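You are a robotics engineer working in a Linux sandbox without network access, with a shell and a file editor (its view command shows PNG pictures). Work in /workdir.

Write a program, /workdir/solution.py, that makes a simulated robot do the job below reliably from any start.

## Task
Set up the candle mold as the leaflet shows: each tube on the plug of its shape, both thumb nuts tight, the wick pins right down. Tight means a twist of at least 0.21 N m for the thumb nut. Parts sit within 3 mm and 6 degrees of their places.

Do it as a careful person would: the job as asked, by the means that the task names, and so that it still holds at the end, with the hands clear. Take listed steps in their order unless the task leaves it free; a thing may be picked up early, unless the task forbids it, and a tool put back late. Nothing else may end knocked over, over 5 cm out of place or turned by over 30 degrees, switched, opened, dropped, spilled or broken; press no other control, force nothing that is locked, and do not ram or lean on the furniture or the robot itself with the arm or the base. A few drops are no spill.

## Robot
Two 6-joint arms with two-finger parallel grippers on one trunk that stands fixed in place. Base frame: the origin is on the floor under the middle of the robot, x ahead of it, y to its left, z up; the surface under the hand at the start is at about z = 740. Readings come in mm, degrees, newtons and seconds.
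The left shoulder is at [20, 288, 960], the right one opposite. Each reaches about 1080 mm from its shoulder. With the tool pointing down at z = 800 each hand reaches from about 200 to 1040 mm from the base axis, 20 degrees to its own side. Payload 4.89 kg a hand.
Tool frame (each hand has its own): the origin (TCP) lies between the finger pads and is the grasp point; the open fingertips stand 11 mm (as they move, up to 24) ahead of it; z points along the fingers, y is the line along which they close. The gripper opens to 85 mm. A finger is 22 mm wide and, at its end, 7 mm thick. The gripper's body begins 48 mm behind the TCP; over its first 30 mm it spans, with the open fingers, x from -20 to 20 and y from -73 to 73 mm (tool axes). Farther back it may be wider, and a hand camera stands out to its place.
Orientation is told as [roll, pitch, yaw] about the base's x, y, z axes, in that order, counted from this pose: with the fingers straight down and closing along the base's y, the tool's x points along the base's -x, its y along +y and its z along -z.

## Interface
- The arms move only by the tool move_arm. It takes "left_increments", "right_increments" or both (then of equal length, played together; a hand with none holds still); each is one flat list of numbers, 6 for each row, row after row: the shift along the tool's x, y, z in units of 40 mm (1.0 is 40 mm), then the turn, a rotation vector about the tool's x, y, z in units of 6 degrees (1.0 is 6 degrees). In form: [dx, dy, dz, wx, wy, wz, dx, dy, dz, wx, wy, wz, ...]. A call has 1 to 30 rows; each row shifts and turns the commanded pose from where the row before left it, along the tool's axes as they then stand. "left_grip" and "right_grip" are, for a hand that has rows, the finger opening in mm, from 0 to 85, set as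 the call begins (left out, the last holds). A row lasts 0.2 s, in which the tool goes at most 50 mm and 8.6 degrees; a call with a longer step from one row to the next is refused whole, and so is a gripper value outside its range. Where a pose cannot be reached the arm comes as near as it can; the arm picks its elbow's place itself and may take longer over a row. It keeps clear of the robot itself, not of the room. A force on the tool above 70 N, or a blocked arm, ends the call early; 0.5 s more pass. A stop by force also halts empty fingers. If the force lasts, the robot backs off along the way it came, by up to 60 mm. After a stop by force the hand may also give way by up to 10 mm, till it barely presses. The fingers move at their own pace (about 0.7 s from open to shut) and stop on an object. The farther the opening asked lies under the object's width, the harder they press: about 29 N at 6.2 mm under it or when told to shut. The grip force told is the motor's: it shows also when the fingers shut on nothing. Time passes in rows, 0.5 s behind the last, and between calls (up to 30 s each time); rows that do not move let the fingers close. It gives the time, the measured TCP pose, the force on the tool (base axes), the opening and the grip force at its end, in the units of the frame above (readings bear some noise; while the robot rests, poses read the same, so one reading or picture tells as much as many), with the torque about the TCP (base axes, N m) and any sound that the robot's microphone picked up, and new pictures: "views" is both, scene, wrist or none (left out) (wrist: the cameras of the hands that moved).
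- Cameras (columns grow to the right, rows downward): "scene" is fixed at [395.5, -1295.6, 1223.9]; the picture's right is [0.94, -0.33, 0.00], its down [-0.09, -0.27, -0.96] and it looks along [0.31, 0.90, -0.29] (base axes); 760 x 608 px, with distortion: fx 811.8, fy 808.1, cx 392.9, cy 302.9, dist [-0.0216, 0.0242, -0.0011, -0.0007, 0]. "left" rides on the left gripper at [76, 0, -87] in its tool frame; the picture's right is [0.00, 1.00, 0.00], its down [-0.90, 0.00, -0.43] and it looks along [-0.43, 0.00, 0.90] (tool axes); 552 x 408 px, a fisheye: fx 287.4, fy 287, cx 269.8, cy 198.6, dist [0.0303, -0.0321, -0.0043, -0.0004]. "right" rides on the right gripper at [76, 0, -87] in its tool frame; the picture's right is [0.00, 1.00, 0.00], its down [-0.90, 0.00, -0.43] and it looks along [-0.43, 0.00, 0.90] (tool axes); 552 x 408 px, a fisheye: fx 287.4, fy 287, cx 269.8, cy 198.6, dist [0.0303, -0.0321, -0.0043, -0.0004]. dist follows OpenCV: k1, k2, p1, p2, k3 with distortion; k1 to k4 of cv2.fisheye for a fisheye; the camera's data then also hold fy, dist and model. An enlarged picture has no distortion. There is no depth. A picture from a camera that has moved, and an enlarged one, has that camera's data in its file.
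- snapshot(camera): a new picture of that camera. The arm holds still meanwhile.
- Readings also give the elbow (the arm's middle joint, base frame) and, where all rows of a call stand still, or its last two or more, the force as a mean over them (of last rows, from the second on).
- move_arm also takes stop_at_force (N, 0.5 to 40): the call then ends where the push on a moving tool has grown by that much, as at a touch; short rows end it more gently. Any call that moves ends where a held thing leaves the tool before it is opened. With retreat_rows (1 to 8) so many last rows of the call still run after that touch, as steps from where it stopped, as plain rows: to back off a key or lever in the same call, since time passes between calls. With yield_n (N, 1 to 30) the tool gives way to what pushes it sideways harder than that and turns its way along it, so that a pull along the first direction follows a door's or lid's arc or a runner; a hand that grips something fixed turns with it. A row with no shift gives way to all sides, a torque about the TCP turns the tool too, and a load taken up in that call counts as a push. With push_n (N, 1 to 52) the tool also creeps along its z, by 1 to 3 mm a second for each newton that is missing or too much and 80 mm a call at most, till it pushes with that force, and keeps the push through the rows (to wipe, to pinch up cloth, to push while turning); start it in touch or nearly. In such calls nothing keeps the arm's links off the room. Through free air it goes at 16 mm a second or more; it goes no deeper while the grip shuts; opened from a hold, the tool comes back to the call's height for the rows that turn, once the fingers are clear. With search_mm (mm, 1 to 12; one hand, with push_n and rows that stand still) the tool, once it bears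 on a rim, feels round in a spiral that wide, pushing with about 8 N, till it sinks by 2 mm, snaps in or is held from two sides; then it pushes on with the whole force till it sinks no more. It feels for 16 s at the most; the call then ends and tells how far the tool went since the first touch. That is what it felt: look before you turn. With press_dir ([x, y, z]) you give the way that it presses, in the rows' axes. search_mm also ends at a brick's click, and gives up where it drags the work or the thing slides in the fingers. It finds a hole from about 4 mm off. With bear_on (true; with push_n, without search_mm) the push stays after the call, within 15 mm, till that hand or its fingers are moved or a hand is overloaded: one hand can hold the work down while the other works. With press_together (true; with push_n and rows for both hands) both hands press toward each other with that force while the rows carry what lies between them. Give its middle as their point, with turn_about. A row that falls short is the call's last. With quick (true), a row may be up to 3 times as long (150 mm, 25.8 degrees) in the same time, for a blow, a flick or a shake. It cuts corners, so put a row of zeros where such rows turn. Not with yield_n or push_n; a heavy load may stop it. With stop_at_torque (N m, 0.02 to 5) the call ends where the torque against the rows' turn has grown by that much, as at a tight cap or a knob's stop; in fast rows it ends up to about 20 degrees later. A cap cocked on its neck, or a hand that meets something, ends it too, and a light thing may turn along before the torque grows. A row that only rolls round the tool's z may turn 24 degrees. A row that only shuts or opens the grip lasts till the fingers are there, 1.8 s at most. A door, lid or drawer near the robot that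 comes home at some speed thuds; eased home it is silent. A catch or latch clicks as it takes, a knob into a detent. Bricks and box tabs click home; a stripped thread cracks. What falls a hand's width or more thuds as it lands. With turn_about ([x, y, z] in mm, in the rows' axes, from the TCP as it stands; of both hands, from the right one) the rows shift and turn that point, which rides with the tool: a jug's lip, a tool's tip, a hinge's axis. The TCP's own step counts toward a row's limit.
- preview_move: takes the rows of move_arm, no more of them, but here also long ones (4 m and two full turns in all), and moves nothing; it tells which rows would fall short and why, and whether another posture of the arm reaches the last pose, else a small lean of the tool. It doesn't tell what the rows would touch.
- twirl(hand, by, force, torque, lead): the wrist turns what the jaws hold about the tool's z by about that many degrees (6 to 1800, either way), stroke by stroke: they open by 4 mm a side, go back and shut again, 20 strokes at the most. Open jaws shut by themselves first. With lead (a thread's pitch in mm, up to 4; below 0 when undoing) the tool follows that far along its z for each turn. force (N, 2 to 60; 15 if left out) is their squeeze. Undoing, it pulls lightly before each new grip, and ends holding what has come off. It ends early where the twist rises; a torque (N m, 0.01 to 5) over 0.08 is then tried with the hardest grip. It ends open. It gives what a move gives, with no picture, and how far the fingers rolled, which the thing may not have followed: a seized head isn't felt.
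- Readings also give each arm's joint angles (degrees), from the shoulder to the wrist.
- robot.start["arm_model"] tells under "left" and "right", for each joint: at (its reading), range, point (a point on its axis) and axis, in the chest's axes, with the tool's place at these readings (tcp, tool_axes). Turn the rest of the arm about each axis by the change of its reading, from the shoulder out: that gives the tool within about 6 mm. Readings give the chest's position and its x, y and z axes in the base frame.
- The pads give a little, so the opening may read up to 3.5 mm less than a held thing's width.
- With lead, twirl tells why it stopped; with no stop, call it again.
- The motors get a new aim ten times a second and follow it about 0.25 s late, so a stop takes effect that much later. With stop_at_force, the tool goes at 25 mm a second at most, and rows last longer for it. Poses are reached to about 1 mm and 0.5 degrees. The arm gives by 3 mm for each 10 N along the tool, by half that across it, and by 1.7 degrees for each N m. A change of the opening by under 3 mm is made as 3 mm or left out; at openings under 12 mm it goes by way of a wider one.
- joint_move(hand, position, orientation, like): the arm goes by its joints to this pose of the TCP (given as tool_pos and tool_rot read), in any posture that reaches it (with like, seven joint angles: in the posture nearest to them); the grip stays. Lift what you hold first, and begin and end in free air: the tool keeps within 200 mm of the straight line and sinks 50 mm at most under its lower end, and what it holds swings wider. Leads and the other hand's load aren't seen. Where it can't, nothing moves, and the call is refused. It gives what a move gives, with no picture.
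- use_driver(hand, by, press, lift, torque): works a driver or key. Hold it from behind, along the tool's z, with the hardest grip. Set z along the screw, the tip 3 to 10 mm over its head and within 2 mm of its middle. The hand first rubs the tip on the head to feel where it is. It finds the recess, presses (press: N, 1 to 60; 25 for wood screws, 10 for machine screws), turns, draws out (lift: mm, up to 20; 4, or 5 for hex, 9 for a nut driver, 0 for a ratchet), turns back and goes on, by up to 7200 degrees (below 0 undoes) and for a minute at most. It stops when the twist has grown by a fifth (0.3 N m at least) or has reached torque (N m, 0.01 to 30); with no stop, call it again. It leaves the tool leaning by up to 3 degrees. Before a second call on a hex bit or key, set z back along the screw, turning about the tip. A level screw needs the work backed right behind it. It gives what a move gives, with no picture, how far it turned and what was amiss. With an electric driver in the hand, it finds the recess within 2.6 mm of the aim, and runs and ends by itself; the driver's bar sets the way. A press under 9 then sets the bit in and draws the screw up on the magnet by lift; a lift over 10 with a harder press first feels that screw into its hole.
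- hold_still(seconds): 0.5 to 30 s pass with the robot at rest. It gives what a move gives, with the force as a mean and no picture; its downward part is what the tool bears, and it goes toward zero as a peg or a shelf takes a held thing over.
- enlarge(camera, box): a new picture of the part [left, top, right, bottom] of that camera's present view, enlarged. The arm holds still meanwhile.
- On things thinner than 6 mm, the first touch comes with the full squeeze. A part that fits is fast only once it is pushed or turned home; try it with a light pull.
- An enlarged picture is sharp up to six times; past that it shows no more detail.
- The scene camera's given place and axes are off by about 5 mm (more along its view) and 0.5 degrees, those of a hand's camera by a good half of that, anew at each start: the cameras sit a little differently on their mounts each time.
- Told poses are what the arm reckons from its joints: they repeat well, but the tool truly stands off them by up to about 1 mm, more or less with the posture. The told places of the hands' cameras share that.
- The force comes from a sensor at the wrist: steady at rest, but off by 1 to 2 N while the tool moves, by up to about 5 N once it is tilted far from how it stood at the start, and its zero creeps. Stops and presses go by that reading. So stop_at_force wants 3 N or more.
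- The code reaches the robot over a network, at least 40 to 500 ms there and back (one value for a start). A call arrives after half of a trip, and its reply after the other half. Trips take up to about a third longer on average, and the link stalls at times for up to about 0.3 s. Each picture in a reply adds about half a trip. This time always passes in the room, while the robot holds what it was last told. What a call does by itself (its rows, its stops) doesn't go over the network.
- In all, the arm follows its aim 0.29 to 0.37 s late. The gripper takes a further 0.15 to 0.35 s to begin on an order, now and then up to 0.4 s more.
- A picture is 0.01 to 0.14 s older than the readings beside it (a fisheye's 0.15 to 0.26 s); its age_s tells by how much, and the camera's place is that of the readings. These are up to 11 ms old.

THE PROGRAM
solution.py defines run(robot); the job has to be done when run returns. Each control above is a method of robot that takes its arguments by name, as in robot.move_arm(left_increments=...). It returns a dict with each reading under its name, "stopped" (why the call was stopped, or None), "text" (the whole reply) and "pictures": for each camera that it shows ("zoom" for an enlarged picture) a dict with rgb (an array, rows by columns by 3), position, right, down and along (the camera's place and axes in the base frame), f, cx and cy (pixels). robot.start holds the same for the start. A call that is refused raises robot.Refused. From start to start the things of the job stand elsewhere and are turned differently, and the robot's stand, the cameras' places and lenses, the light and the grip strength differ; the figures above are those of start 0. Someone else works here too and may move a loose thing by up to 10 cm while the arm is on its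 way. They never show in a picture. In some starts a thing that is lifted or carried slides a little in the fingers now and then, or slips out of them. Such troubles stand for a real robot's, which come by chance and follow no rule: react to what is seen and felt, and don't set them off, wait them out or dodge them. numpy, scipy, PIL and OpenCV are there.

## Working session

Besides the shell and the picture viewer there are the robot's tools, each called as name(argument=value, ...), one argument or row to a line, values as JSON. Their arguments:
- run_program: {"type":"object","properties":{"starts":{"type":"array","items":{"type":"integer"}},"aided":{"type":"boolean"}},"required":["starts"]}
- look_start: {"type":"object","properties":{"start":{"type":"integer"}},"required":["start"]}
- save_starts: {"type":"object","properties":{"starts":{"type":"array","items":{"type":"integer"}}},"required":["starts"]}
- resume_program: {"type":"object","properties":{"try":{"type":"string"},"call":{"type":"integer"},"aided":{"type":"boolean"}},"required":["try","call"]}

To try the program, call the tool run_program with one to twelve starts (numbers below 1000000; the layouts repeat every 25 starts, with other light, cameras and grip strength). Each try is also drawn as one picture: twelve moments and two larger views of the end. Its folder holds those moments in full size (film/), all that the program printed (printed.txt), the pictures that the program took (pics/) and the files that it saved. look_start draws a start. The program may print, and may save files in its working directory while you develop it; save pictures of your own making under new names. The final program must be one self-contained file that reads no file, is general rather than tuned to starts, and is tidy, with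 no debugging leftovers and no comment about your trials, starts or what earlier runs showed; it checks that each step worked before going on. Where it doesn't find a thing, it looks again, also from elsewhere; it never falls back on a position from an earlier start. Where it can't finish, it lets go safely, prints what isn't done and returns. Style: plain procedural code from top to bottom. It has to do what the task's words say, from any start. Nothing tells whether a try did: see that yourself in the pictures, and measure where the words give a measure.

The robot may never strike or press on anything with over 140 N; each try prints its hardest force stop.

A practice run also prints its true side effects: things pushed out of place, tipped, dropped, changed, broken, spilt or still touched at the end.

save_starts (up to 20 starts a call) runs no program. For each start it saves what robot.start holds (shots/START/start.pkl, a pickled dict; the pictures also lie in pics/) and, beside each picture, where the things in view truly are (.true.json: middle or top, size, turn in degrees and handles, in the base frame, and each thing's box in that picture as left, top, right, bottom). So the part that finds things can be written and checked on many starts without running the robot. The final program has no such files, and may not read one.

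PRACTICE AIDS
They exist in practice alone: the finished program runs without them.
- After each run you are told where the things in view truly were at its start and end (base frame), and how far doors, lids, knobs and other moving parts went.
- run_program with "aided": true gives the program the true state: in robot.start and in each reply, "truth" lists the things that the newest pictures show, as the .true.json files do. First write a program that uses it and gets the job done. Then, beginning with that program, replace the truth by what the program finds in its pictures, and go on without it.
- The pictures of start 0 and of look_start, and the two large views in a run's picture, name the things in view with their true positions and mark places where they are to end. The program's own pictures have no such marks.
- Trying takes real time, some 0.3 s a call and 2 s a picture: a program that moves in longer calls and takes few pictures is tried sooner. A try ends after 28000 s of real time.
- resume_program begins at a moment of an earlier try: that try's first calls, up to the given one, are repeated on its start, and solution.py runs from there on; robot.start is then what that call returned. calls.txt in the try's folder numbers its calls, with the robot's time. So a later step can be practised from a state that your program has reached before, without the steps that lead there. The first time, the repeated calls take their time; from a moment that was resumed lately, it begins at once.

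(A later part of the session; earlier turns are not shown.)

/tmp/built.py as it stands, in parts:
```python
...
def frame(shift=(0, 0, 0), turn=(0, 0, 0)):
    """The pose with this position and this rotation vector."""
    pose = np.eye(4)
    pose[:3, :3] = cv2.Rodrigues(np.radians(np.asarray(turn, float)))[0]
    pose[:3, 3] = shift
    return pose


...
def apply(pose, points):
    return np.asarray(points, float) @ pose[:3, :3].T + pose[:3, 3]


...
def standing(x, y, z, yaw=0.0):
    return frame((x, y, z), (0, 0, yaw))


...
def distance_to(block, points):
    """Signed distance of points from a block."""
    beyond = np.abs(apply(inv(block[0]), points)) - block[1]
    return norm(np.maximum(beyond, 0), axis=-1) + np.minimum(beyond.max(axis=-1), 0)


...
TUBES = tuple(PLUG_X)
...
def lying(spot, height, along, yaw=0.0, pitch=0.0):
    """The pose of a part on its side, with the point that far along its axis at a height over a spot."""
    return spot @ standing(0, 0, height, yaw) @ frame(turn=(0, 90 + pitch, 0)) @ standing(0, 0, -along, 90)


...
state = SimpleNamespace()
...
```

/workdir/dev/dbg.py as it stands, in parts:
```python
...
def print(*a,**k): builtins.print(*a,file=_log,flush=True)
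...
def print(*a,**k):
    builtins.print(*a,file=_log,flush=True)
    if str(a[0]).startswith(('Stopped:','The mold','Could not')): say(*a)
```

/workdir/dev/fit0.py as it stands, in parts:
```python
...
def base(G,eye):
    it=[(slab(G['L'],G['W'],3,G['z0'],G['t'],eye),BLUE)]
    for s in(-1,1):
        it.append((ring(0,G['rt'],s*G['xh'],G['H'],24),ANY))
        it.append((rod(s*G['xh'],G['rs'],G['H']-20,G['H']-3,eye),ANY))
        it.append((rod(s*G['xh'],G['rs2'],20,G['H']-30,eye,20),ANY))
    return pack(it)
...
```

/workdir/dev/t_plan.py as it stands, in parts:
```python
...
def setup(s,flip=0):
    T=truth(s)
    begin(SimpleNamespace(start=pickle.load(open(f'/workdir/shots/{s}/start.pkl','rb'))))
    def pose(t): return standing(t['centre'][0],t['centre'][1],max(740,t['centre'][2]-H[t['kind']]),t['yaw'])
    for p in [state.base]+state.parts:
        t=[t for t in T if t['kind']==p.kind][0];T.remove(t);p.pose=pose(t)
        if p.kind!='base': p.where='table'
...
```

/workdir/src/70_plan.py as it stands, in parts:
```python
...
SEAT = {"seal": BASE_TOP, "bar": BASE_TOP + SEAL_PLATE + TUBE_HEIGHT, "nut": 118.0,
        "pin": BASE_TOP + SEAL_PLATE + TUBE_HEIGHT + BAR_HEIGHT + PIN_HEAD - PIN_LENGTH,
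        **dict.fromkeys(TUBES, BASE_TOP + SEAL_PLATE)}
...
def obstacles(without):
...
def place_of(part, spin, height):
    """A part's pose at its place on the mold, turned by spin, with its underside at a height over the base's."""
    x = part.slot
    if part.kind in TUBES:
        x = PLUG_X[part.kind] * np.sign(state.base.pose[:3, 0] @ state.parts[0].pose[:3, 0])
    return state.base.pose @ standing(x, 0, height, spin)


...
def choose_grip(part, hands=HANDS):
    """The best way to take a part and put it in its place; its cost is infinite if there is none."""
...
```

```bash
cd /workdir && for s in 53 54; do echo "=== $s"; grep -n "TROUBLE" runs/030_start$s/log.txt | head -8; done; sed -n '/DROP square/,+45p' runs/030_start53/log.txt | cut -c1-230
```

```text
=== 53
22:  TROUBLE t180 n67 DROP round way0.3
45:  TROUBLE t310 n117 DROP hex near
77:  TROUBLE t494 n188 DROP square near
86:  TROUBLE t586 n214 the fingers did not close on the square
92:  TROUBLE t608 n224 the fingers did not close on the square
98:  TROUBLE t628 n234 the fingers did not close on the square
104:  TROUBLE t650 n244 the fingers did not close on the square
110:  TROUBLE t671 n254 the fingers did not close on the square
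=== 54
8:  TROUBLE t122 n45 DROP seal way0.5
36:  TROUBLE t262 n97 the round is not where it was seen
44:  TROUBLE t344 n125 DROP round near
53:  TROUBLE t422 n151 the fingers did not close on the round
60:  TROUBLE t442 n161 the fingers did not close on the round
67:  TROUBLE t461 n171 the fingers did not close on the round
74:  TROUBLE t481 n181 the fingers did not close on the round
81:  TROUBLE t501 n191 the fingers did not close on the round
  TROUBLE t494 n188 DROP square near
    t495 move_arm right {'right_grip': 12.0} [925.6, -50.8, 953.3] F [-0.1, -0.1, -1.0] M [0.01, -0.03, 0.02] gap 12.0 0.0 
== mark 191 square t=497 real=477
  found square:table[944. -23. 765.  89.  -0. 164.] bar:table nut:table nut:table pin:table pin:table pin:table
square grip 160.5 right 50 [944.19 -22.07 771.77 180.   -45.    73.58]
    t572 move_arm right {'right_grip': 75.0} [913.3, -6.9, 919.5] F [-0.1, -0.9, -0.3] M [0.09, -0.01, 0.04] gap 75.3 0.1 
    fit#1123 square pics[55, 56] share 0.78 [944.38 -22.13 764.79  88.86   0.02 164.08] d [-0.2   0.26  1.28 -0.41  0.49 -0.14]
square grip 160.3 right 50 [944.73 -20.9  772.31 180.   -45.    74.08]
    t586 move_arm right {'right_grip': 62.0} [944.8, -20.4, 779.0] F [1.1, -0.6, -1.3] M [0.14, 0.07, 0.18] gap 61.9 0.0 
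  TROUBLE t586 n214 the fingers did not close on the square
== mark 216 square t=591 real=579
square grip 175.3 right 50 [944.73 -20.9  772.31 180.   -45.    74.08]
    fit#1125 square pics[57, 58] share 0.66 [944.6  -22.09 765.27  89.43  -0.93 163.92] d [-0.2   0.47  0.11  0.57 -0.18  0.94]
square grip 175.3 right 50 [944.96 -20.85 772.41 180.   -45.    73.91]
    t608 move_arm right {'right_grip': 62.0} [944.3, -19.5, 778.0] F [1.5, -0.4, -0.7] M [0.06, 0.14, 0.22] gap 61.9 0.0 
  TROUBLE t608 n224 the fingers did not close on the square
== mark 226 square t=612 real=599
square grip 190.3 right 50 [944.96 -20.85 772.41 180.   -45.    73.91]
    fit#1127 square pics[59, 60] share 0.85 [944.34 -22.48 765.    90.03  -0.   163.91] d [ 0.14 -0.26 -0.46  0.59 -0.   -0.92]
square grip 190.9 right 50 [944.69 -21.25 771.76 180.   -45.    73.91]
    t628 move_arm right {'right_grip': 62.0} [945.3, -21.3, 778.8] F [1.1, -0.6, -0.5] M [0.06, 0.1, 0.18] gap 61.9 0.0 
  TROUBLE t628 n234 the fingers did not close on the square
== mark 236 square t=633 real=620
square grip 205.9 right 50 [944.69 -21.25 771.76 180.   -45.    73.91]
    fit#1130 square pics[61, 62] share 0.88 [944.36 -22.5  765.36  90.07   0.16 163.94] d [-0.03  0.35 -0.01  0.05  0.03 -0.17]
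square grip 205.5 right 50 [944.72 -21.26 772.08 180.   -45.    73.94]
    t650 move_arm right {'right_grip': 62.0} [944.3, -21.1, 778.0] F [1.7, -0.7, -0.4] M [0.07, 0.18, 0.23] gap 61.9 0.0 
  TROUBLE t650 n244 the fingers did not close on the square
== mark 246 square t=654 real=639
square grip 220.5 right 50 [944.72 -21.26 772.08 180.   -45.    73.94]
    fit#1131 square pics[63, 64] share 0.83 [944.06 -22.46 764.85  90.28  -0.28 163.87] d [ 0.3  -0.51 -0.04  0.21 -0.07  0.45]
square grip 221.3 right 50 [944.42 -21.22 771.43 180.   -45.    73.87]
    t671 move_arm right {'right_grip': 62.0} [945.0, -20.3, 777.9] F [1.7, -0.9, -1.2] M [0.16, 0.14, 0.25] gap 61.9 0.1 
  TROUBLE t671 n254 the fingers did not close on the square
== mark 256 square t=675 real=659
square grip 236.3 right 50 [944.42 -21.22 771.43 180.   -45.    73.87]
    fit#1133 square pics[65, 66] share 0.81 [944.3  -22.79 765.37  90.19   0.13 163.92] d [-0.32  0.52 -0.26 -0.09  0.05 -0.41]
square grip 235.5 right 50 [944.66 -21.55 772.01 180.   -45.    73.92]
    t692 move_arm right {'right_grip': 62.0} [945.5, -21.2, 779.1] F [0.9, -1.4, -0.8] M [0.18, 0.08, 0.19] gap 61.9 0.0 
  TROUBLE t692 n264 the fingers did not close on the square
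== mark 266 square t=697 real=679
square grip 250.5 right 50 [944.66 -21.55 772.01 180.   -45.    73.92]
    fit#1135 square pics[67, 68] share 0.87 [944.27 -22.57 765.17  90.25  -0.09 163.89] d [ 0.09 -0.2   0.21  0.07 -0.04  0.22]
square grip 250.9 right 50 [944.63 -21.33 771.77 180.   -45.    73.89]
    t713 move_arm right {'right_grip': 62.0} [946.2, -21.6, 778.1] F [1.3, -1.1, -0.6] M [0.12, 0.12, 0.22] gap 61.9 0.0 
  TROUBLE t713 n274 the fingers did not close on the square
```

```bash
cd /workdir && sed -n '/DROP round/,+40p' runs/030_start54/log.txt | cut -c1-230; echo; echo ==== 51;  sed -n '/DROP hex/,+30p' runs/030_start51/log.txt | cut -c1-230
```

```text
  TROUBLE t344 n125 DROP round near
    t347 move_arm left {'left_grip': 12.0} [901.7, 135.0, 885.1] F [0.7, -0.3, -2.0] M [-0.03, 0.02, 0.02] gap 12.2 0.1 
== mark 128 round t=348 real=336
  found round:table[ 920.   16.  765.   91.    0. -135.] hex:table square:table bar:table nut:table nut:table pin:table pin:table pin:table
round grip 156.9 left 50 [867.74  67.98 771.37 180.   -45.   -44.78]
    fit#676 round pics[42, 43] share 0.76 [ 919.86   15.42  764.76   89.9     0.11 -135.7 ] d [ 0.59 -0.47 -0.3  -1.05 -0.92  0.01]
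round grip 156.8 left 50 [868.38  68.18 771.59 180.   -45.   -45.7 ]
    t421 move_arm left {'stop_at_force': 5} [868.9, 68.3, 793.3] F [2.3, -1.6, -1.5] M [-0.02, 0.13, -0.04] gap 61.9 0.1 stopped in row 3 (left hand): the force on the tool changed by as much as was asked; the commanded pose now l
    t422 move_arm left {'left_grip': 62.0} [868.9, 68.4, 793.4] F [2.0, -1.9, -1.7] M [0.0, 0.09, 0.0] gap 61.9 0.1 
  TROUBLE t422 n151 the fingers did not close on the round
== mark 153 round t=426 real=404
round grip 171.8 left 50 [868.38  68.18 771.59 180.   -45.   -45.7 ]
    fit#678 round pics[44, 45] share 0.70 [ 919.69   16.31  763.     88.58    0.11 -135.39] d [-0.49 -1.76  0.75 -1.32  0.31 -0.  ]
round grip 172.3 left 50 [867.92  68.77 770.7  180.   -45.   -45.38]
    t441 move_arm left {'stop_at_force': 5} [867.9, 69.2, 792.4] F [1.6, -1.9, -1.6] M [-0.01, 0.08, 0.02] gap 61.9 0.0 stopped in row 3 (left hand): the force on the tool changed by as much as was asked; the commanded pose now li
    t442 move_arm left {'left_grip': 62.0} [867.9, 69.2, 792.4] F [1.7, -1.3, -2.8] M [-0.13, -0.02, 0.0] gap 61.9 0.1 
  TROUBLE t442 n161 the fingers did not close on the round
== mark 163 round t=446 real=418
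round grip 187.3 left 50 [867.92  68.77 770.7  180.   -45.   -45.38]
    fit#680 round pics[46, 47] share 0.74 [ 919.95   15.5   765.16   89.86    0.11 -135.67] d [ 0.37  2.18 -0.71  1.28 -0.28 -0.  ]
round grip 186.6 left 50 [868.44  68.23 772.02 180.   -45.   -45.67]
    t460 move_arm left {'stop_at_force': 5} [868.8, 69.0, 785.2] F [1.7, -1.8, -2.6] M [-0.07, 0.01, 0.01] gap 61.9 0.1 stopped in row 4 (left hand): the force on the tool changed by as much as was asked; the commanded pose now li
    t461 move_arm left {'left_grip': 62.0} [868.8, 69.0, 785.4] F [1.5, -1.1, -2.8] M [-0.14, -0.02, -0.01] gap 61.9 0.0 
  TROUBLE t461 n171 the fingers did not close on the round
== mark 173 round t=465 real=432
round grip 201.6 left 50 [868.44  68.23 772.02 180.   -45.   -45.67]
    fit#683 round pics[48, 49] share 0.70 [ 919.99   16.22  764.58   89.94    0.11 -135.65] d [-0.53 -0.58  0.49  0.08  0.03  0.  ]
round grip 201.9 left 50 [868.46  68.93 771.39 180.   -45.   -45.65]
    t480 move_arm left {'stop_at_force': 5} [868.4, 69.4, 784.4] F [2.4, -1.4, -2.3] M [-0.09, 0.1, -0.06] gap 61.9 0.1 stopped in row 4 (left hand): the force on the tool changed by as much as was asked; the commanded pose now li
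    t481 move_arm left {'left_grip': 62.0} [868.4, 69.5, 784.4] F [2.4, -1.6, -2.3] M [-0.07, 0.1, -0.05] gap 61.9 0.1 
  TROUBLE t481 n181 the fingers did not close on the round
== mark 183 round t=485 real=449
round grip 216.9 left 50 [868.46  68.93 771.39 180.   -45.   -45.65]
    fit#684 round pics[50, 51] share 0.79 [ 919.78   15.68  765.08   89.85    0.11 -135.65] d [ 0.54  0.49 -0.24 -0.09 -0.01  0.  ]
round grip 216.7 left 50 [868.25  68.39 771.94 180.   -45.   -45.65]
    t500 move_arm left {'stop_at_force': 5} [868.5, 67.7, 779.8] F [1.2, -2.4, -1.0] M [0.07, 0.04, 0.1] gap 61.9 0.0 stopped in row 4 (left hand): the force on the tool changed by as much as was asked; the commanded pose now li
    t501 move_arm left {'left_grip': 62.0} [868.7, 68.0, 780.1] F [1.1, -1.8, -0.7] M [0.06, 0.09, 0.06] gap 61.9 0.0 
  TROUBLE t501 n191 the fingers did not close on the round
== mark 193 round t=505 real=465
round grip 231.7 left 50 [868.25  68.39 771.94 180.   -45.   -45.65]
    fit#686 round pics[52, 53] share 0.62 [ 920.08   16.57  763.27   88.34    0.11 -135.7 ] d [-0.84 -1.81  0.42 -1.51 -0.04  0.  ]

==== 51
  TROUBLE t223 n89 DROP hex near
    t224 move_arm right {'right_grip': 12.0} [936.7, -42.0, 857.1] F [-0.1, -0.9, -0.4] M [0.1, -0.02, -0.01] gap 12.0 0.1 
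== mark 92 hex t=227 real=236
  found hex:lost square:table bar:table nut:table nut:table pin:table pin:table pin:table
  TROUBLE t262 n105 a hex is not to be seen
== mark 107 hex t=278 real=289
  found hex:table[970.   7. 765.  90.  -0. 176.] square:table bar:table nut:table nut:table pin:table pin:table pin:table
hex grip inf
  TROUBLE t316 n121 the hex is out of reach
== mark 123 hex t=332 real=340
  found hex:table[970.   5. 762.  88.  -1. 177.] square:table bar:table nut:table nut:table pin:table pin:table pin:table
hex grip inf
  TROUBLE t369 n137 the hex is out of reach
== mark 139 hex t=385 real=386
  found hex:table[971.   7. 766.  91.   0. 177.] square:table bar:table nut:table nut:table pin:table pin:table pin:table
hex grip inf
  TROUBLE t422 n153 the hex is out of reach
== mark 155 hex t=438 real=436
  found hex:lost[971.   7. 766.  91.   0. 177.] square:table bar:table nut:table nut:table pin:table pin:table pin:table
  TROUBLE t474 n169 a hex is not to be seen
== mark 171 hex t=490 real=490
  found hex:table[970.   8. 765.  90.  -0. 176.] square:table bar:table nut:table nut:table pin:table pin:table pin:lost
hex grip inf
  TROUBLE t528 n185 the hex is out of reach
== mark 187 hex t=544 real=550
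  found hex:table[970.   5. 763.  88.  -1. 177.] square:table bar:table nut:table nut:table pin:table pin:table pin:table
hex grip inf
  TROUBLE t580 n201 the hex is out of reach
== mark 203 hex t=606 real=630
  found hex:table[969.   5. 763.  88.  -1. 175.] square:table bar:table nut:table nut:table pin:table pin:table pin:table
hex grip inf
```

```bash
cd /workdir && ls runs/030_start50 runs/030_start50/.. | head -30 | tr '\n' ' '; echo; grep -n "TROUBLE" runs/030_start50/log.txt | cut -c1-100 | head -14; sed -n '/DROP pin/,+22p' runs/030_start50/log.txt | cut -c1-200 | tail -24
```

```text
runs/030_start50: calls.txt film film.png log.pkl log.txt pics printed.txt solution.py  runs/030_start50/..: 003_start0 004_start0 005_start0 006_start0 006_start1 006_start10 006_start11 006_start2 006_start3 006_start4 006_start5 006_start6 006_start7 006_start8 006_start9 007_start13 007_start14 007_start15 007_start16 
9:  TROUBLE t136 n44 stopped in row 16 (right hand): the held thing left the tool; the commanded pos
31:  TROUBLE t272 n86 the seal did not go down
63:  TROUBLE t382 n133 DROP hex near
92:  TROUBLE t550 n191 the square is not where it was seen
130:  TROUBLE t746 n269 DROP nut way0.5
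155:  TROUBLE t881 n318 DROP nut way0.1
182:  TROUBLE t1060 n375 stopped in row 5 (right hand): the held thing left the tool; the commanded 
222:  TROUBLE t1315 n454 the nut cannot be brought to its place
382:  TROUBLE t1705 n656 DROP pin way0.6
404:  TROUBLE t1840 n706 DROP pin way0.6
437:  TROUBLE t2078 n780 stopped in row 12 (left hand): the force on the tool changed by as much as 
443:  TROUBLE t2106 n789 stopped in row 11 (right hand): the force on the tool changed by as much as
449:  TROUBLE t2138 n798 stopped in row 12 (left hand): the force on the tool changed by as much as 
455:  TROUBLE t2166 n807 stopped in row 12 (right hand): the force on the tool changed by as much as
  TROUBLE t1705 n656 DROP pin way0.6
    t1707 move_arm right {'right_grip': 12.0} [829.4, -74.7, 1020.9] F [-0.7, -0.6, -0.5] M [0.12, -0.14, 0.02] gap 12.1 0.1 
== mark 659 pin t=1709 real=1617
  found pin:table pin:table pin:table[983. 229. 802. 112.  -3. 146.]
pin grip 3.9 right 15.0 [ 903.59 -156.91  866.02 -179.64   -0.04 -165.  ]
    fit#2026 pin pics[140] share 0.71 [ 907.35 -159.71  745.99   -2.33   -0.84    0.02] d [ 3.65 -2.06  0.14 -1.97 -0.78  0.01]
    t1780 move_arm right {'right_grip': 0.0} [905.6, -155.3, 865.8] F [-0.6, -0.5, -0.5] M [0.04, -0.14, 0.03] gap 14.7 42.5 
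    fit#2028 whole pin pics[141] share 0.90 [ 921.76 -155.47  899.91   -0.06   -7.46    0.25] d [-1.15 -0.41 -0.13 -0.28  0.66 -0.  ]
  in hand [   1.21   -0.1   120.33  179.72   -0.66 -165.  ] gap 14.7 42.9
    fit#2030 bar pics[142] share 0.82 [765.76 -26.98 838.99  -0.     0.   -79.4 ] d [ 1.29  2.27 -0.01 -0.    0.    0.09]
    fit#2033 whole pin pics[143] share 0.88 [780.61  47.42 859.33   0.05  -0.13  -4.3 ] d [0.15 0.19 0.07 0.   0.06 0.  ]
  in hand [   1.02    0.05  120.27  179.72   -0.72 -165.  ] gap 14.7 42.6
  hover [-70.46  -0.3  118.24   0.05  -0.13  75.11]
  touch True [-69.85   0.21  17.54   0.05  -0.13  75.11]
    t1813 move_arm right {'right_grip': 26.7} [752.4, 41.3, 877.8] F [-0.9, 0.0, -0.6] M [0.02, -0.15, 0.02] gap 26.4 0.0 
    fit#2034 pin pics[144] share 0.68 [753.3   41.51 756.18  -0.03  -0.01  -4.4 ] d [ 0.45 -0.28 -1.81 -0.03 -0.02  0.  ]
== mark 696 pin t=1815 real=1716
pin grip 3.6 right 15.0 [ 922.3  -207.97  865.76 -179.67    1.55 -180.  ]
    fit#2036 pin pics[145] share 0.83 [ 925.3  -205.89  745.3     0.35   -1.55    0.  ] d [-0.27  2.78 -0.29  0.68  0.    0.  ]
    t1827 move_arm right {'right_grip': 0.0} [922.5, -206.5, 865.5] F [-1.2, -0.4, -0.8] M [0.07, -0.2, 0.01] gap 14.7 42.5 
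    t1839 move_arm right {'right_grip': 22.7} [835.6, -106.9, 1018.4] F [-0.9, -0.7, -0.9] M [0.13, -0.16, 0.01] gap 23.1 0.0 
    t1840 move_arm right {'right_grip': 0.0} [835.6, -106.9, 1018.4] F [-0.9, -0.8, -1.0] M [0.14, -0.16, 0.01] gap 0.0 32.0 
  TROUBLE t1840 n706 DROP pin way0.6
```

```bash
cd /workdir && sed -n '/DROP nut/,/mark.*clamp/p' runs/030_start52/log.txt | grep -v "move_arm" | cut -c1-170 | head -90
```

```text
  TROUBLE t655 n247 DROP nut near
== mark 250 nut t=659 real=633
  found nut:table pin:table pin:table pin:table
nut grip 0.0 right 29.0 [ 810.4  -270.01  767.78  179.98    0.    180.  ]
    fit#687 nut pics[72] share 0.59 [ 810.52 -270.6   755.29 -179.98    0.04    0.  ] d [   0.12   -0.6    15.71 -180.      0.04   -0.  ]
nut grip 46.2 right 29.0 [ 817.   -281.84  765.32  180.    -45.    120.  ]
    fit#713 nut pics[73] share 0.88 [ 809.79 -270.12  915.02 -178.86    0.81    0.4 ] d [-0.01  0.77  0.26  1.01 -0.79 -0.27]
  in hand [  1.43  -0.39  15.99 -39.75  19.91 112.57] gap 30.0 27.0
  spot [ 595.43 -271.58  771.18  180.     46.3   180.  ] [ 606.   -271.97  759.1    90.    -29.74   89.79]
nut grip 43.0 right 29.0 [ 633.3  -271.81  767.23  180.    -45.    179.59]
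    fit#733 nut pics[74, 75] share 0.52 [ 625.76 -269.56  754.99   88.65   -0.01  -90.92] d [  2.04  -0.86  18.43 178.45   0.51 150.24]
nut grip 49.0 right 29.0 [ 599.79 -269.14  767.76  180.     45.    179.08]
    fit#757 nut pics[76] share 0.63 [ 625.44 -269.92  912.55   84.1    -0.04  -90.93] d [ 0.02 -1.53  0.07 -4.45 -0.03  0.02]
  in hand [  -8.18   -0.02   28.41 -140.8     0.05  -90.  ] gap 29.2 26.4
    fit#763 base pics[77] share 0.96 [674.24 -66.28 739.96  -0.08  -0.09 -21.34] d [-0.03 -0.36 -0.04 -0.08 -0.09  0.17]
    fit#771 nut pics[78] share 0.68 [ 790.98 -113.39  878.44    6.18   -1.06 -140.93] d [ 0.73  1.43 -0.45  5.99 -0.63  0.52]
  in hand [  -9.57   -0.75   27.85 -134.81    0.87  -90.01] gap 29.2 27.1
  hover [ 124.73   -0.08  139.06    0.18    0.2  -120.01]
  touch True [ 124.49    0.2   114.66    0.18    0.2  -120.01]
    fit#783 nut pics[79] share 0.82 [ 790.46 -111.11  847.4     0.14   -0.03 -141.34] d [ -0.2   -0.43 -10.75   0.03   0.     0.  ]
  TROUBLE t810 n301 the nut does not sit in its place
== mark 303 nut t=813 real=764
nut grip 2.1 right 29.0 [ 790.42 -111.05  875.6  -179.91    0.11  158.66]
    fit#789 nut pics[80] share 0.72 [ 790.74 -111.25  865.78 -179.96   -0.34   -0.  ] d [  -0.13    0.33   18.39 -179.83   -0.27  141.34]
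nut grip 48.6 right 29.0 [ 778.6  -106.8   875.82  180.    -45.    -20.  ]
    fit#815 nut pics[81] share 0.87 [ 790.58 -110.37  916.03 -179.99   -1.2     0.66] d [-0.42 -0.92  0.27 -0.02  0.65 -0.39]
  in hand [  1.35  -0.7   15.93  18.94 -40.58 -27.3 ] gap 29.2 26.7
  spot [ 595.5  -271.25  770.05  180.     45.93  180.  ] [ 606.   -271.95  758.    -90.     69.62  -90.36]
nut grip 43.0 right 29.0 [ 632.79 -271.85  767.61  180.    -45.    179.32]
    fit#817 nut pics[82, 83] share 0.52 [ 604.44 -271.11  756.46  -93.67   69.65  -94.25] d [-1.45 -0.11 -2.38 -0.36  1.31 -0.  ]
nut grip 43.0 right 29.0 [ 630.41 -271.48  768.77  180.    -45.    179.2 ]
    fit#847 nut pics[84] share 0.83 [ 604.44 -271.27  915.81  -90.01   69.5   -90.82] d [ 2.08  0.82  1.31  0.53 -1.38  0.02]
  in hand [   7.17    0.05   27.78  161.01  -41.38 -152.48] gap 28.9 26.9
  spot [ 599.51 -272.04  764.77  180.     44.8   180.  ] [ 614.   -272.    740.01    0.02    0.01  -20.29]
nut grip 0.1 right 29.0 [ 614.18 -272.55  768.48  179.9     0.19  174.78]
    fit#852 nut pics[85] share 0.73 [ 613.85 -272.39  740.38   -0.      0.01   -0.  ] d [-0.44 -0.04  0.09 -0.09  0.21 20.22]
    fit#879 nut pics[86] share 0.81 [ 615.01 -272.69  897.94    0.2    -0.13   -0.2 ] d [ 0.98  0.41 -0.76  0.39 -0.07 -0.  ]
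  in hand [  -1.05    0.14   28.96 -179.61    0.07 -165.  ] gap 30.0 26.9
    fit#881 base pics[87] share 0.91 [674.18 -66.13 739.88  -0.01   0.08 -21.29] d [-0.11  0.13 -0.12 -0.01  0.08  0.05]
    fit#883 nut pics[88] share 0.77 [ 791.64 -111.81  879.12   -0.21    0.03   -6.3 ] d [0.09 0.26 0.28 0.11 0.19 0.  ]
  in hand [  -1.21    0.36   28.67 -179.5    -0.12 -165.  ] gap 30.0 27.1
  hover [124.98   0.35 139.21  -0.21  -0.04  14.99]
  touch True [124.8    0.14 118.62   0.16  -0.25  14.99]
    fit#885 nut pics[89] share 0.77 [ 790.45 -111.26  858.6    -0.01    0.08   -6.29] d [-0.38  0.24  0.88 -0.01 -0.    0.  ]
== mark 354 clamp t=949 real=872
```

```bash
cd /workdir && sed -n '404,462p' runs/030_start50/log.txt | cut -c1-190; sed -n '9,36p' runs/030_start50/log.txt | cut -c1-190
```

```text
  TROUBLE t1840 n706 DROP pin way0.6
    t1842 move_arm right {'right_grip': 12.0} [835.6, -106.9, 1018.4] F [-0.7, -1.0, -0.8] M [0.17, -0.14, 0.02] gap 12.1 0.0 
== mark 709 pin t=1844 real=1739
  found pin:table[ 766. -308.  746.   90.   -6.  151.] pin:lost[983. 229. 802. 112.  -3. 146.]
pin grip 40.5 right 15 [ 814.05 -222.08  764.96 -180.      0.   -119.27]
    fit#2579 pin pics[152, 153] share 0.65 [ 766.5  -307.41  738.69   85.41   -5.47  151.99] d [-0.97 -7.44  0.77 -4.15  1.22 -0.04]
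pin grip 41.0 right 15 [ 813.27 -221.09  765.05 -180.      0.   -118.45]
    t1924 move_arm right {'right_grip': 0.0} [814.3, -221.4, 765.0] F [-1.1, -0.1, -0.5] M [0.02, -0.18, 0.01] gap 14.7 42.6 
    fit#2596 whole pin pics[154] share 0.80 [ 768.07 -308.12  901.64   85.67   -5.45  152.19] d [-0.    0.64 -0.28  0.25 -0.03 -0.12]
  in hand [ 98.5   -0.07  25.76 -94.33   5.35  89.61] gap 14.7 43.0
  spot [ 629.4  -145.51  766.78  180.     -1.31  150.  ] [543.57 -96.03 743.29  86.99  -5.36  60.27]
    t1959 move_arm right {'stop_at_force': 4} [630.4, -145.7, 765.1] F [-0.9, -0.1, 0.5] M [0.05, -0.19, 0.02] gap 14.7 43.2 stopped in row 4 (right hand): the force on the tool changed by a
    t1961 move_arm right {'right_grip': 26.7} [630.3, -145.8, 765.1] F [-1.1, -0.3, -0.7] M [0.05, -0.17, 0.01] gap 27.3 0.0 
pin grip 6.4 right 15 [ 647.45 -155.61  765.88  180.    -45.    150.09]
    fit#2602 pin pics[155, 156] share 0.68 [544.84 -96.17 742.11  86.8   -5.37  60.78] d [0.45 1.   0.13 0.16 0.38 0.03]
pin grip 6.4 right 15 [ 648.11 -154.63  766.7   180.    -45.    150.48]
    t1982 move_arm right {'right_grip': 0.0} [648.6, -154.8, 767.2] F [-1.7, 0.1, -1.7] M [0.04, 0.0, -0.1] gap 14.7 42.3 
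    fit#2616 whole pin pics[157] share 0.86 [542.91 -98.2  901.25  86.89  -4.51  62.52] d [-2.99  0.3  -1.4   0.24  1.86 -0.76]
  in hand [  67.47   -3.    102.33 -138.1     1.69   85.32] gap 14.7 42.7
    fit#2618 bar pics[158] share 0.92 [765.47 -26.66 839.13  -0.    -0.   -79.4 ] d [-1.02 -1.21  0.13 -0.   -0.   -0.16]
    fit#2620 whole pin pics[159] share 0.92 [792.15 -39.45 858.78  -0.51   0.15  70.69] d [ 0.11 -0.87 -0.33 -0.29  0.04  0.07]
  in hand [  67.06   -2.84  103.16 -138.39    1.71   85.24] gap 14.7 42.8
  hover [ -0.34   0.22 119.42  -0.13  -0.05 150.12]
    t2009 move_arm right {'stop_at_force': 5} [748.1, -20.1, 879.8] F [-0.4, -0.3, 1.5] M [0.15, -0.13, 0.1] gap 14.7 42.8 stopped in row 11 (right hand): the force on the tool changed by as
  touch True [ -0.15   0.19  18.02  -0.13  -0.05 150.12]
    t2011 move_arm right {'right_grip': 26.7} [748.1, -20.1, 879.8] F [-0.7, -0.3, 0.3] M [0.14, -0.13, 0.08] gap 26.4 0.1 
    fit#2622 pin pics[160] share 0.50 [765.96 -26.82 757.92   0.2   -0.09  70.6 ] d [ 0.02 -0.51 -0.2   0.2  -0.09 -0.  ]
== mark 761 pin t=2013 real=1892
  found pin:table[ 833.  -63.  753.   93.    2. -170.]
pin grip 379.1 left 15 [815.66  41.96 765.   180.     0.    99.4 ]
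    fit#3164 pin pics[167, 168] share 0.76 [ 827.16  -62.92  742.29   86.75    2.32 -172.75] d [  6.21 -10.24   1.6   -6.55  -2.29   0.13]
pin grip 380.4 left 15 [ 813.5    42.54  766.3  -180.      0.     97.38]
    t2078 move_arm left {'stop_at_force': 8, 'left_grip': 27.0} [813.7, 42.9, 819.3] F [-0.1, -0.2, 1.5] M [0.02, -0.1, -0.02] gap 26.8 0.0 stopped in row 12 (left hand): the force on the to
  TROUBLE t2078 n780 stopped in row 12 (left hand): the force on the tool changed by as much as was asked; the commanded pose now lies on the
== mark 782 pin t=2082 real=1951
pin grip 380.2 right 15 [813.5   42.54 766.3  180.     0.   -82.62]
    fit#3168 pin pics[169, 170] share 0.63 [ 830.39  -63.25  741.38   86.29    2.39 -172.28] d [-3.13 -1.   -0.8  -0.48  0.47 -0.04]
pin grip 380.3 right 15 [815.84  42.03 766.2  180.     0.   -82.13]
    t2106 move_arm right {'stop_at_force': 8, 'right_grip': 27.0} [816.6, 42.5, 817.6] F [-0.4, 0.7, -0.7] M [-0.06, -0.14, 0.0] gap 27.3 0.1 stopped in row 11 (right hand): the force on the
  TROUBLE t2106 n789 stopped in row 11 (right hand): the force on the tool changed by as much as was asked; the commanded pose now lies on th
== mark 791 pin t=2110 real=1969
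pin grip 380.1 left 4 [ 823.84  -15.81  765.29 -180.      0.     97.87]
    fit#3184 pin pics[171, 172] share 0.73 [ 827.04  -62.93  739.88   86.15    2.36 -172.8 ] d [ 3.34 -1.41  0.68 -0.12 -0.52  0.  ]
pin grip 381.0 left 15 [813.43  42.46 764.96 180.     0.   -82.64]
    t2138 move_arm left {'stop_at_force': 8, 'left_grip': 27.0} [814.1, 42.1, 819.6] F [-1.1, -0.1, 0.0] M [0.05, -0.12, -0.01] gap 26.8 0.1 stopped in row 12 (left hand): the force on the t
  TROUBLE t2138 n798 stopped in row 12 (left hand): the force on the tool changed by as much as was asked; the commanded pose now lies on the
== mark 800 pin t=2142 real=1993
pin grip 380.8 right 15 [813.43  42.46 764.96 180.     0.   -82.64]
    fit#3202 pin pics[173, 174] share 0.56 [ 830.    -61.5   736.68   85.34    2.36 -172.72] d [-2.98 -3.39  0.82 -0.82  0.09 -0.  ]
pin grip 380.1 right 15 [816.18  43.76 763.2  180.     0.   -82.52]
    t2166 move_arm right {'stop_at_force': 8, 'right_grip': 27.0} [816.8, 44.4, 817.7] F [-1.1, 0.1, -0.5] M [0.0, -0.17, 0.02] gap 27.3 0.1 stopped in row 12 (right hand): the force on the 
  TROUBLE t2166 n807 stopped in row 12 (right hand): the force on the tool changed by as much as was asked; the commanded pose now lies on th
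== mark 809 pin t=2170 real=2015
pin grip 341.5 left 15 [814.58  55.99 763.89 180.   -45.   -82.52]
    fit#3224 pin pics[175, 176] share 0.72 [ 827.52  -62.96  741.85   87.14    2.36 -172.63] d [ 2.43  5.35 -0.7   1.8   0.08  0.01]
pin grip 381.0 left 15 [813.66  42.5  765.16 180.     0.   -82.51]
    t2193 move_arm left {'stop_at_force': 8, 'left_grip': 27.0} [814.1, 42.9, 819.4] F [-0.2, -0.7, 0.3] M [0.1, -0.06, -0.02] gap 26.8 0.0 stopped in row 12 (left hand): the force on the to
  TROUBLE t2193 n816 stopped in row 12 (left hand): the force on the tool changed by as much as was asked; the commanded pose now lies on the
== mark 818 pin t=2198 real=2035
  TROUBLE t136 n44 stopped in row 16 (right hand): the held thing left the tool; the commanded pose is now the measured one
== mark 46 seal t=139 real=151
  found seal:table round:table hex:table square:table bar:table nut:table nut:table pin:table pin:table pin:table
seal grip 9.3 right 58.0 [847.44 -86.2  771.27 166.31  -2.03 -88.18]
    fit#322 seal pics[24] share 0.71 [840.88 -86.6  751.74  13.77   2.33  91.87] d [ 0.5   1.76  0.17  0.07  0.31 -0.02]
    t216 move_arm right {'right_grip': 51.0} [846.1, -84.9, 773.1] F [-0.5, -0.1, 1.9] M [-0.01, -0.1, -0.02] gap 52.4 5.0 
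    fit#334 seal pics[25] share 0.48 [843.45 -85.8  903.89   6.64  -0.71  91.86] d [-0.33 -0.49 -1.79  0.54 -0.22 -0.11]
  in hand [   0.33   -0.44   22.49 -179.46    0.22 -179.89] gap 52.4 4.7
    fit#340 base pics[26] share 0.81 [765.33 -26.43 740.04   0.08  -0.06 -79.29] d [-1.06 -0.42  0.04  0.08 -0.06 -0.05]
    fit#343 seal pics[27] share 0.69 [765.31 -26.69 879.42  -0.02   0.13 100.31] d [ 0.21 -0.12  0.3   0.05  0.05  0.02]
  in hand [   0.12   -0.55   22.19 -179.42    0.17 -179.91] gap 52.4 4.7
  hover [   0.18    0.06  139.08    0.06    0.07 -179.9 ]
    t237 move_arm right {'stop_at_force': 5} [764.4, -26.3, 892.9] F [-0.7, -0.3, -1.3] M [0.05, -0.08, 0.03] gap 52.4 4.5 stopped in row 2 (right hand): the force on the tool changed by as 
    t243 move_arm right {'push_n': 4, 'press_dir': [-0.005235963831419458, 0.010471640571620129, 0.9999314623645439]} [764.4, -26.3, 886.9] F [-1.7, 0.5, 2.2] M [-0.4, -0.13, -0.01] gap 58.1
    t245 move_arm right {'stop_at_force': 5} [764.1, -26.0, 871.3] F [-1.5, -0.3, -1.9] M [0.07, -0.04, -0.15] gap 58.1 30.7 stopped in row 3 (right hand): the force on the tool changed by a
    t251 move_arm right {'push_n': 4, 'press_dir': [0.003490651415223855, 0.008726482333333375, 0.9999558309539395]} [764.6, -26.1, 870.2] F [-4.4, 1.2, 2.7] M [0.35, -0.01, -0.04] gap 58.1 
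    t252 move_arm right {'stop_at_force': 5} [764.2, -26.4, 867.9] F [-2.0, 0.2, 1.6] M [0.43, -0.08, 0.05] gap 58.1 41.4 stopped in row 2 (right hand): the force on the tool changed by as m
    t258 move_arm right {'push_n': 4, 'press_dir': [0.015707317311820797, 0.010470492238226785, 0.9998218086114918]} [764.3, -26.0, 864.6] F [-4.0, -1.6, 1.6] M [-0.14, -0.14, -0.08] gap 58.
    t259 move_arm right {'stop_at_force': 5} [764.1, -26.1, 863.4] F [-1.6, 0.0, -1.3] M [-0.08, -0.14, -0.08] gap 58.1 41.5 stopped in row 2 (right hand): the force on the tool changed by a
    t265 move_arm right {'push_n': 4, 'press_dir': [-0.012217000835247046, 0.010471002603441524, 0.9998705431179931]} [764.1, -26.0, 856.5] F [-3.2, -1.4, 0.0] M [-0.01, -0.06, 0.05] gap 58.
    t269 move_arm right {'stop_at_force': 5} [764.1, -25.9, 806.9] F [-1.5, -0.5, -2.5] M [0.03, -0.08, -0.05] gap 58.1 41.1 stopped in row 7 (right hand): the force on the tool changed by a
  touch False [ -0.58  -0.19  44.69  -0.14  -0.23 179.9 ]
  TROUBLE t272 n86 the seal did not go down
== mark 88 seal t=275 real=300
    fit#354 base pics[28] share 0.79 [765.   -26.37 740.04   0.06  -0.07 -79.26] d [-0.11 -0.32  0.04  0.06 -0.07  0.03]
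    fit#356 seal pics[29] share 0.69 [764.95 -26.67 879.81  -0.33   1.38 101.26] d [-0.63  0.15  1.18 -0.11  1.36  0.25]
  in hand [   0.75   -0.41   21.   -179.53   -1.18  179.83] gap 58.1 41.2
  hover [  0.3    0.09 138.95   0.23  -0.09 179.93]
```

View /workdir/runs/030_start50/film.png

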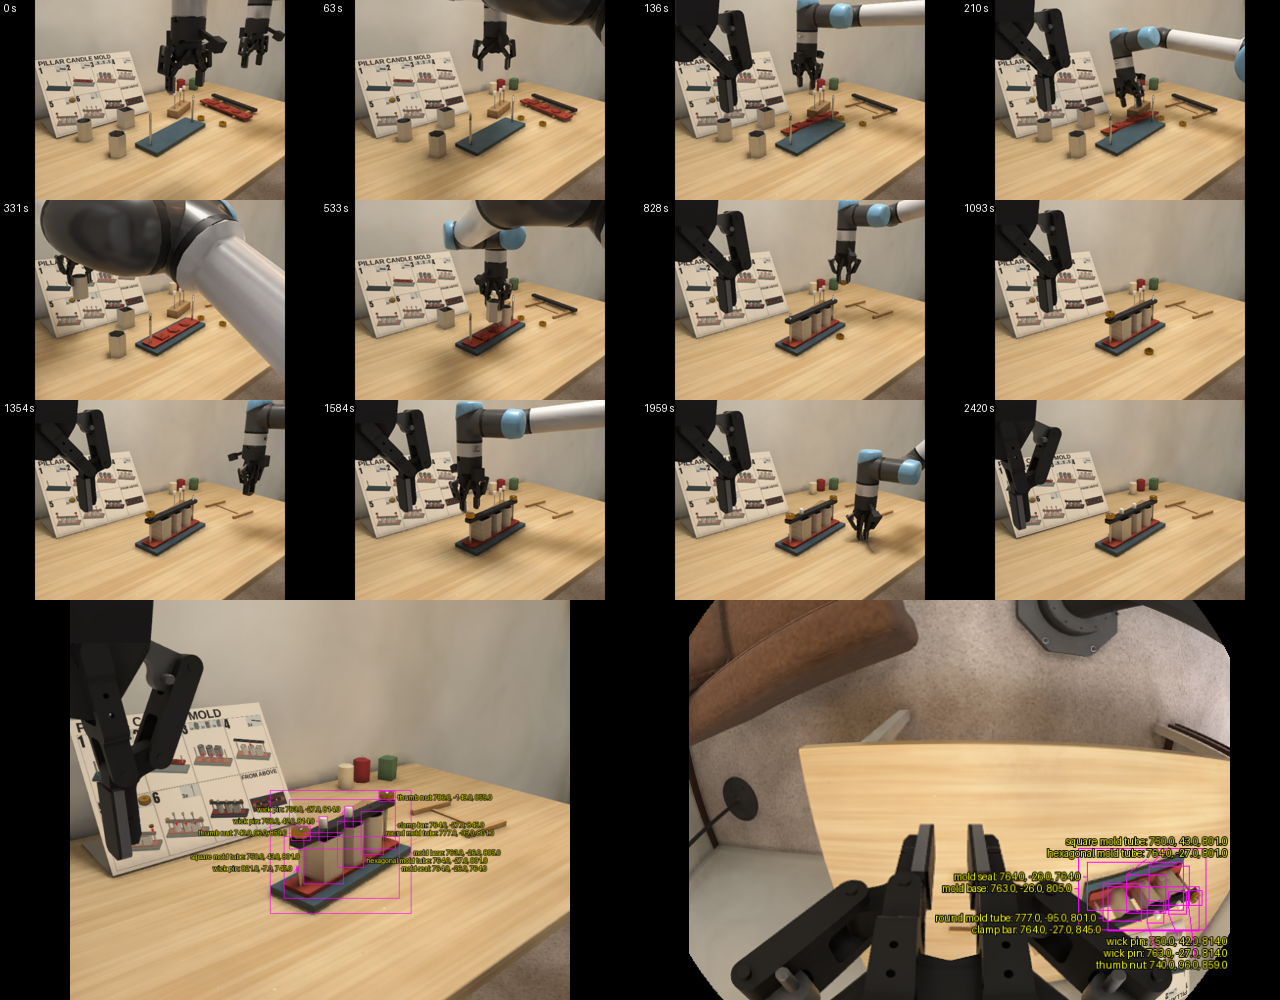

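```bash
cd /workdir && cat dev/t_plan.py; cat dev/ed.py; cat dev/e4.py; ls shots | tr '\n' ' '; grep -l "held thing left" runs/*/log.txt | tr '\n' ' '
```

```text
import sys,time;sys.path.insert(0,'/workdir/dev')
from data import *
load(globals())
H={'base':65.5,'seal':8,'bar':6,'nut':8,'pin':56,'round':37.5,'hex':37.5,'square':37.5}
def setup(s,flip=0):
    T=truth(s)
    begin(SimpleNamespace(start=pickle.load(open(f'/workdir/shots/{s}/start.pkl','rb'))))
    def pose(t): return standing(t['centre'][0],t['centre'][1],max(740,t['centre'][2]-H[t['kind']]),t['yaw'])
    for p in [state.base]+state.parts:
        t=[t for t in T if t['kind']==p.kind][0];T.remove(t);p.pose=pose(t)
        if p.kind!='base': p.where='table'
if __name__=='__main__':
  for s in eval(sys.argv[1]):
    setup(s);state.pin_holes=[p.pose for p in state.parts if p.kind=="pin"];out=[];t0=time.time()
    for p in state.parts:
        r=choose_grip(p);c,h,g=r.cost,r.hand,r.grip;p.hand=h
        if h is None: out.append(f'{p.kind}:NONE');spin=0
        else:
            out.append(f'{p.kind[:3]}:{h[0]}{c:.0f}/t{lean_of(g):.0f}');spin=placing(h,p,inv(g))[1]
        p.pose=place_of(p,spin,SEAT[p.kind]);p.where='mold'
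        if p.kind=='nut':
            h,g,st=choose_swing(p);out.append(f'[{h[0]} t{lean_of(g):.0f} {st}]')
    print(s,' '.join(out),f'{time.time()-t0:.0f}s')
def edit(p,*pairs):
    s=open(p).read()
    for a,b in pairs:
        assert s.count(a)==1,(p,a,s.count(a))
        s=s.replace(a,b)
    open(p,'w').write(s)
def between(p,a,b):
    s=open(p).read();i=s.index(a);return s[i:s.index(b,i)] if b else s[i:]
@guarded
def run(robot):
    begin(robot);find_parts()
    rng=np.random.default_rng(int(state.base.pose[0,3]*10))
    for part in [p for p in state.parts if p.kind in ('pin','nut')+TUBES]:
        try:
            take(part)
        except Trouble:
            recover()
            if part.where!='hand': continue
        hand=part.hand;t=tool_of(hand)
        low=(t@part.in_hand)[2,3]-TABLE
        h=rng.uniform(50,150)
        if part.kind in TUBES:
            g=leaned(hand,t,35);g=frame(outward_of(hand,t)*-50)@g
            move(hand,g,raised(g,60-low),step=20)
        else: move(hand,raised(t,h-low),step=20)
        state.held[hand]=None;part.where='lost'
        set_gap(hand,WIDTH[part.kind]+10)
    out=[]
    for i in range(2):
        n=len(DBG.pics);survey();out.append(list(range(n,len(DBG.pics))))
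    T={}
    r=state.robot.snapshot(camera='scene');T['scene']=r.get('truth')
    T['left']=state.robot.snapshot(camera='left').get('truth')
    pickle.dump(dict(surveys=out,truth=T,state={k:v for k,v in vars(state).items() if k not in('robot','readings','lens')}),open('drop.pkl','wb'))
    mark('dropped');say('mark',DBG.n)
0 1 10 11 12 13 14 15 16 17 18 19 2 20 21 22 23 24 3 4 5 6 7 8 9 runs/026_start1/log.txt runs/030_start50/log.txt runs/030_start55/log.txt 
```

```bash
cd /workdir && grep -c "" /dev/null; for f in runs/*/log.txt runs/*/printed.txt; do grep -H -i "held thing\|left the\|not in the fingers\|slipped" $f | cut -c1-150 | head -3; done | head -30; ls runs | sed 's/_start.*//' | uniq -c | tr '\n' ' '
```

```text
0
runs/026_start1/log.txt:    t192 move_arm right {} [777.2, -367.0, 804.0] F [0.5, -0.5, -0.7] M [0.06, 0.07, -0.02] gap 0.0 14.2 stopped in row 6 (rig
runs/026_start1/log.txt:  TROUBLE t192 n73 stopped in row 6 (right hand): the held thing left the tool; the commanded pose is now the measured one
runs/030_start50/log.txt:    t136 move_arm right {} [840.9, -53.2, 924.9] F [-0.3, -0.7, 0.3] M [0.1, -0.07, 0.0] gap 51.3 0.0 stopped in row 16 (righ
runs/030_start50/log.txt:  TROUBLE t136 n44 stopped in row 16 (right hand): the held thing left the tool; the commanded pose is now the measured one
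runs/030_start50/log.txt:    t1060 move_arm right {'stop_at_force': 8} [581.3, 34.4, 861.3] F [-1.6, 0.5, -0.8] M [-0.04, -0.23, -0.01] gap 0.0 23.4 s
runs/030_start55/log.txt:    t110 move_arm right {'right_grip': 51.0} [819.5, -462.1, 774.2] F [0.0, -0.2, 0.3] M [0.05, 0.05, 0.0] gap 52.0 5.0 stopp
runs/030_start55/log.txt:    t194 move_arm right {'right_grip': 51.0} [820.7, -463.3, 774.1] F [-0.3, 0.0, 0.2] M [-0.04, 0.11, 0.05] gap 51.2 6.0 sto
runs/030_start55/log.txt:    t195 move_arm right {} [820.7, -463.1, 791.3] F [-0.3, -0.2, 0.3] M [0.03, -0.03, -0.02] gap 51.5 0.2 stopped in row 3 (r
runs/012_start0/printed.txt:    raise Trouble(f"the {part.kind} is not in the fingers as it should be")
runs/012_start0/printed.txt:<run_path>.Trouble: the seal is not in the fingers as it should be
runs/013_start0/printed.txt:    raise Trouble(f"the {part.kind} is not in the fingers as it should be")
runs/013_start0/printed.txt:<run_path>.Trouble: the nut is not in the fingers as it should be
runs/020_start4/printed.txt:  TROUBLE the seal is not in the fingers as it should be
runs/020_start4/printed.txt:    t138 move_arm right {} [776.7, -37.9, 908.7] F [0.2, 0.1, -0.6] M [-0.03, 0.03, 0.02] gap 0.0 27.6 stopped in row 2 (r
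runs/022_start27/printed.txt:    t164 move_arm left {} [739.4, 192.8, 955.2] F [0.0, 0.0, -0.6] M [-0.01, 0.02, -0.02] gap 36.0 1.4 stopped in row 5 (
runs/022_start27/printed.txt:  TROUBLE t164 stopped in row 5 (left hand): the held thing left the tool; the commanded pose is now the measured one
runs/022_start27/printed.txt:  TROUBLE t300 the square is not in the fingers as it should be
runs/022_start33/printed.txt:    t154 move_arm left {} [873.8, 292.5, 954.3] F [-0.1, -0.1, 0.5] M [0.0, -0.01, -0.03] gap 38.7 0.0 stopped in row 6 (
runs/022_start33/printed.txt:  TROUBLE t154 stopped in row 6 (left hand): the held thing left the tool; the commanded pose is now the measured one
runs/022_start34/printed.txt:    t177 move_arm left {} [825.3, 288.5, 856.7] F [-0.4, 0.3, -0.3] M [-0.05, -0.04, -0.03] gap 38.9 0.0 stopped in row 7
runs/022_start34/printed.txt:  TROUBLE t177 stopped in row 7 (left hand): the held thing left the tool; the commanded pose is now the measured one
runs/022_start34/printed.txt:  TROUBLE t264 the round is not in the fingers as it should be
runs/022_start42/printed.txt:    t106 move_arm right {'right_grip': 51.0} [854.1, -398.5, 773.9] F [0.1, 0.2, 0.1] M [-0.01, 0.01, 0.0] gap 55.6 2.5 s
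runs/022_start42/printed.txt:    t307 move_arm right {} [820.8, -295.2, 893.3] F [0.1, 0.6, 0.1] M [-0.1, 0.04, -0.02] gap 0.0 12.3 stopped in row 4 (
runs/022_start42/printed.txt:  TROUBLE t307 stopped in row 4 (right hand): the held thing left the tool; the commanded pose is now the measured one
runs/022_start45/printed.txt:    t157 move_arm right {} [698.9, 230.5, 857.9] F [0.5, -0.1, -0.9] M [0.03, 0.06, -0.02] gap 38.3 0.1 stopped in row 7 
runs/022_start45/printed.txt:  TROUBLE t157 stopped in row 7 (right hand): the held thing left the tool; the commanded pose is now the measured one
runs/026_start1/printed.txt:t137 the hex is not where it was seen | t192 the held thing left the tool; the comman | mark 146
runs/030_start50/printed.txt:t136 the held thing left the tool; the comman | t272 the seal did not go down | t382 DROP hex near | lay hex | t550 the s
runs/030_start55/printed.txt:t122 DROP seal near | t195 the held thing left the tool; the comman | t332 DROP round near | lay round | t695 DROP nut ne
      1 003       1 004       1 005      12 006      12 007       1 008       1 009       1 010      12 011       1 012       1 013       1 014       1 015       1 016       1 017       1 018       1 019       4 020       1 021      12 022       1 023       1 024       1 025       6 026       1 027       1 028       1 029       6 030 
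```

```bash
cd /workdir && cp -r src /tmp/src_030 && cat > dev/t_cover.py <<'E'
import sys;sys.path.insert(0,'/workdir/dev')
from t_plan import *
from collections import Counter
rng=np.random.default_rng(1);C=Counter();bad=[]
kinds=sys.argv[1].split(',')
for s in range(25):
    setup(s);state.pin_holes=[p.pose for p in state.parts if p.kind=="pin"]
    for p in state.parts:
        home=p.pose
        for i in range(int(sys.argv[2]) if p.kind in kinds else 0):
            while 1:
                f=0 if i%2==0 else rng.uniform(.1,1)
                xy=home[:2,3]+f*(place_of(p,0,0)[:2,3]-home[:2,3])+rng.normal(0,45,2);yaw=rng.uniform(0,360)
                sp=standing(*xy,740)
                if p.kind=='pin': p.pose=lying(sp,7.5,102.5,yaw,-3);pts=[(0,0,z) for z in range(0,113,8)];r=7
                elif p.kind=='nut': p.pose=[sp,sp@frame((0,0,16),(180,0,0))][rng.integers(2)];pts=[(0,0,8)];r=14
                else: p.pose=lying(sp,25,37.5,yaw);pts=[(0,0,z) for z in (12,37,63)];r=25
                P=apply(p.pose,pts)
                if P[:,0].max()<985-r and min(distance_to(b,P).min() for b in obstacles(p))>r*.95: break
            c=choose_grip(p).cost
            k='tube' if p.kind in TUBES else p.kind
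            res='reach' if np.isinf(c) else 'hit' if c>135 else 'ok'
            C[k,'near' if f==0 else 'way',res]+=1
            if res!='ok': bad.append((s,p.kind,res,round(min(c,999)),xy.round().tolist(),round(yaw),apply(inv(state.base.pose),[*xy,740])[:2].round().tolist()))
        p.pose=place_of(p,0,SEAT[p.kind]);p.where='mold'
for k in sorted(C): print(k,C[k])
for b in bad[:int(sys.argv[3])]: print(b)
E
time python3 dev/t_cover.py round,hex,square,nut,pin 2 0
```

```text
('nut', 'near', 'ok') 50
('nut', 'way', 'ok') 50
('pin', 'near', 'hit') 7
('pin', 'near', 'ok') 68
('pin', 'way', 'hit') 5
('pin', 'way', 'ok') 70
('tube', 'near', 'hit') 10
('tube', 'near', 'ok') 65
('tube', 'way', 'hit') 18
('tube', 'way', 'ok') 57
real	0m53.752s
user	0m53.462s
sys	0m0.131s
```

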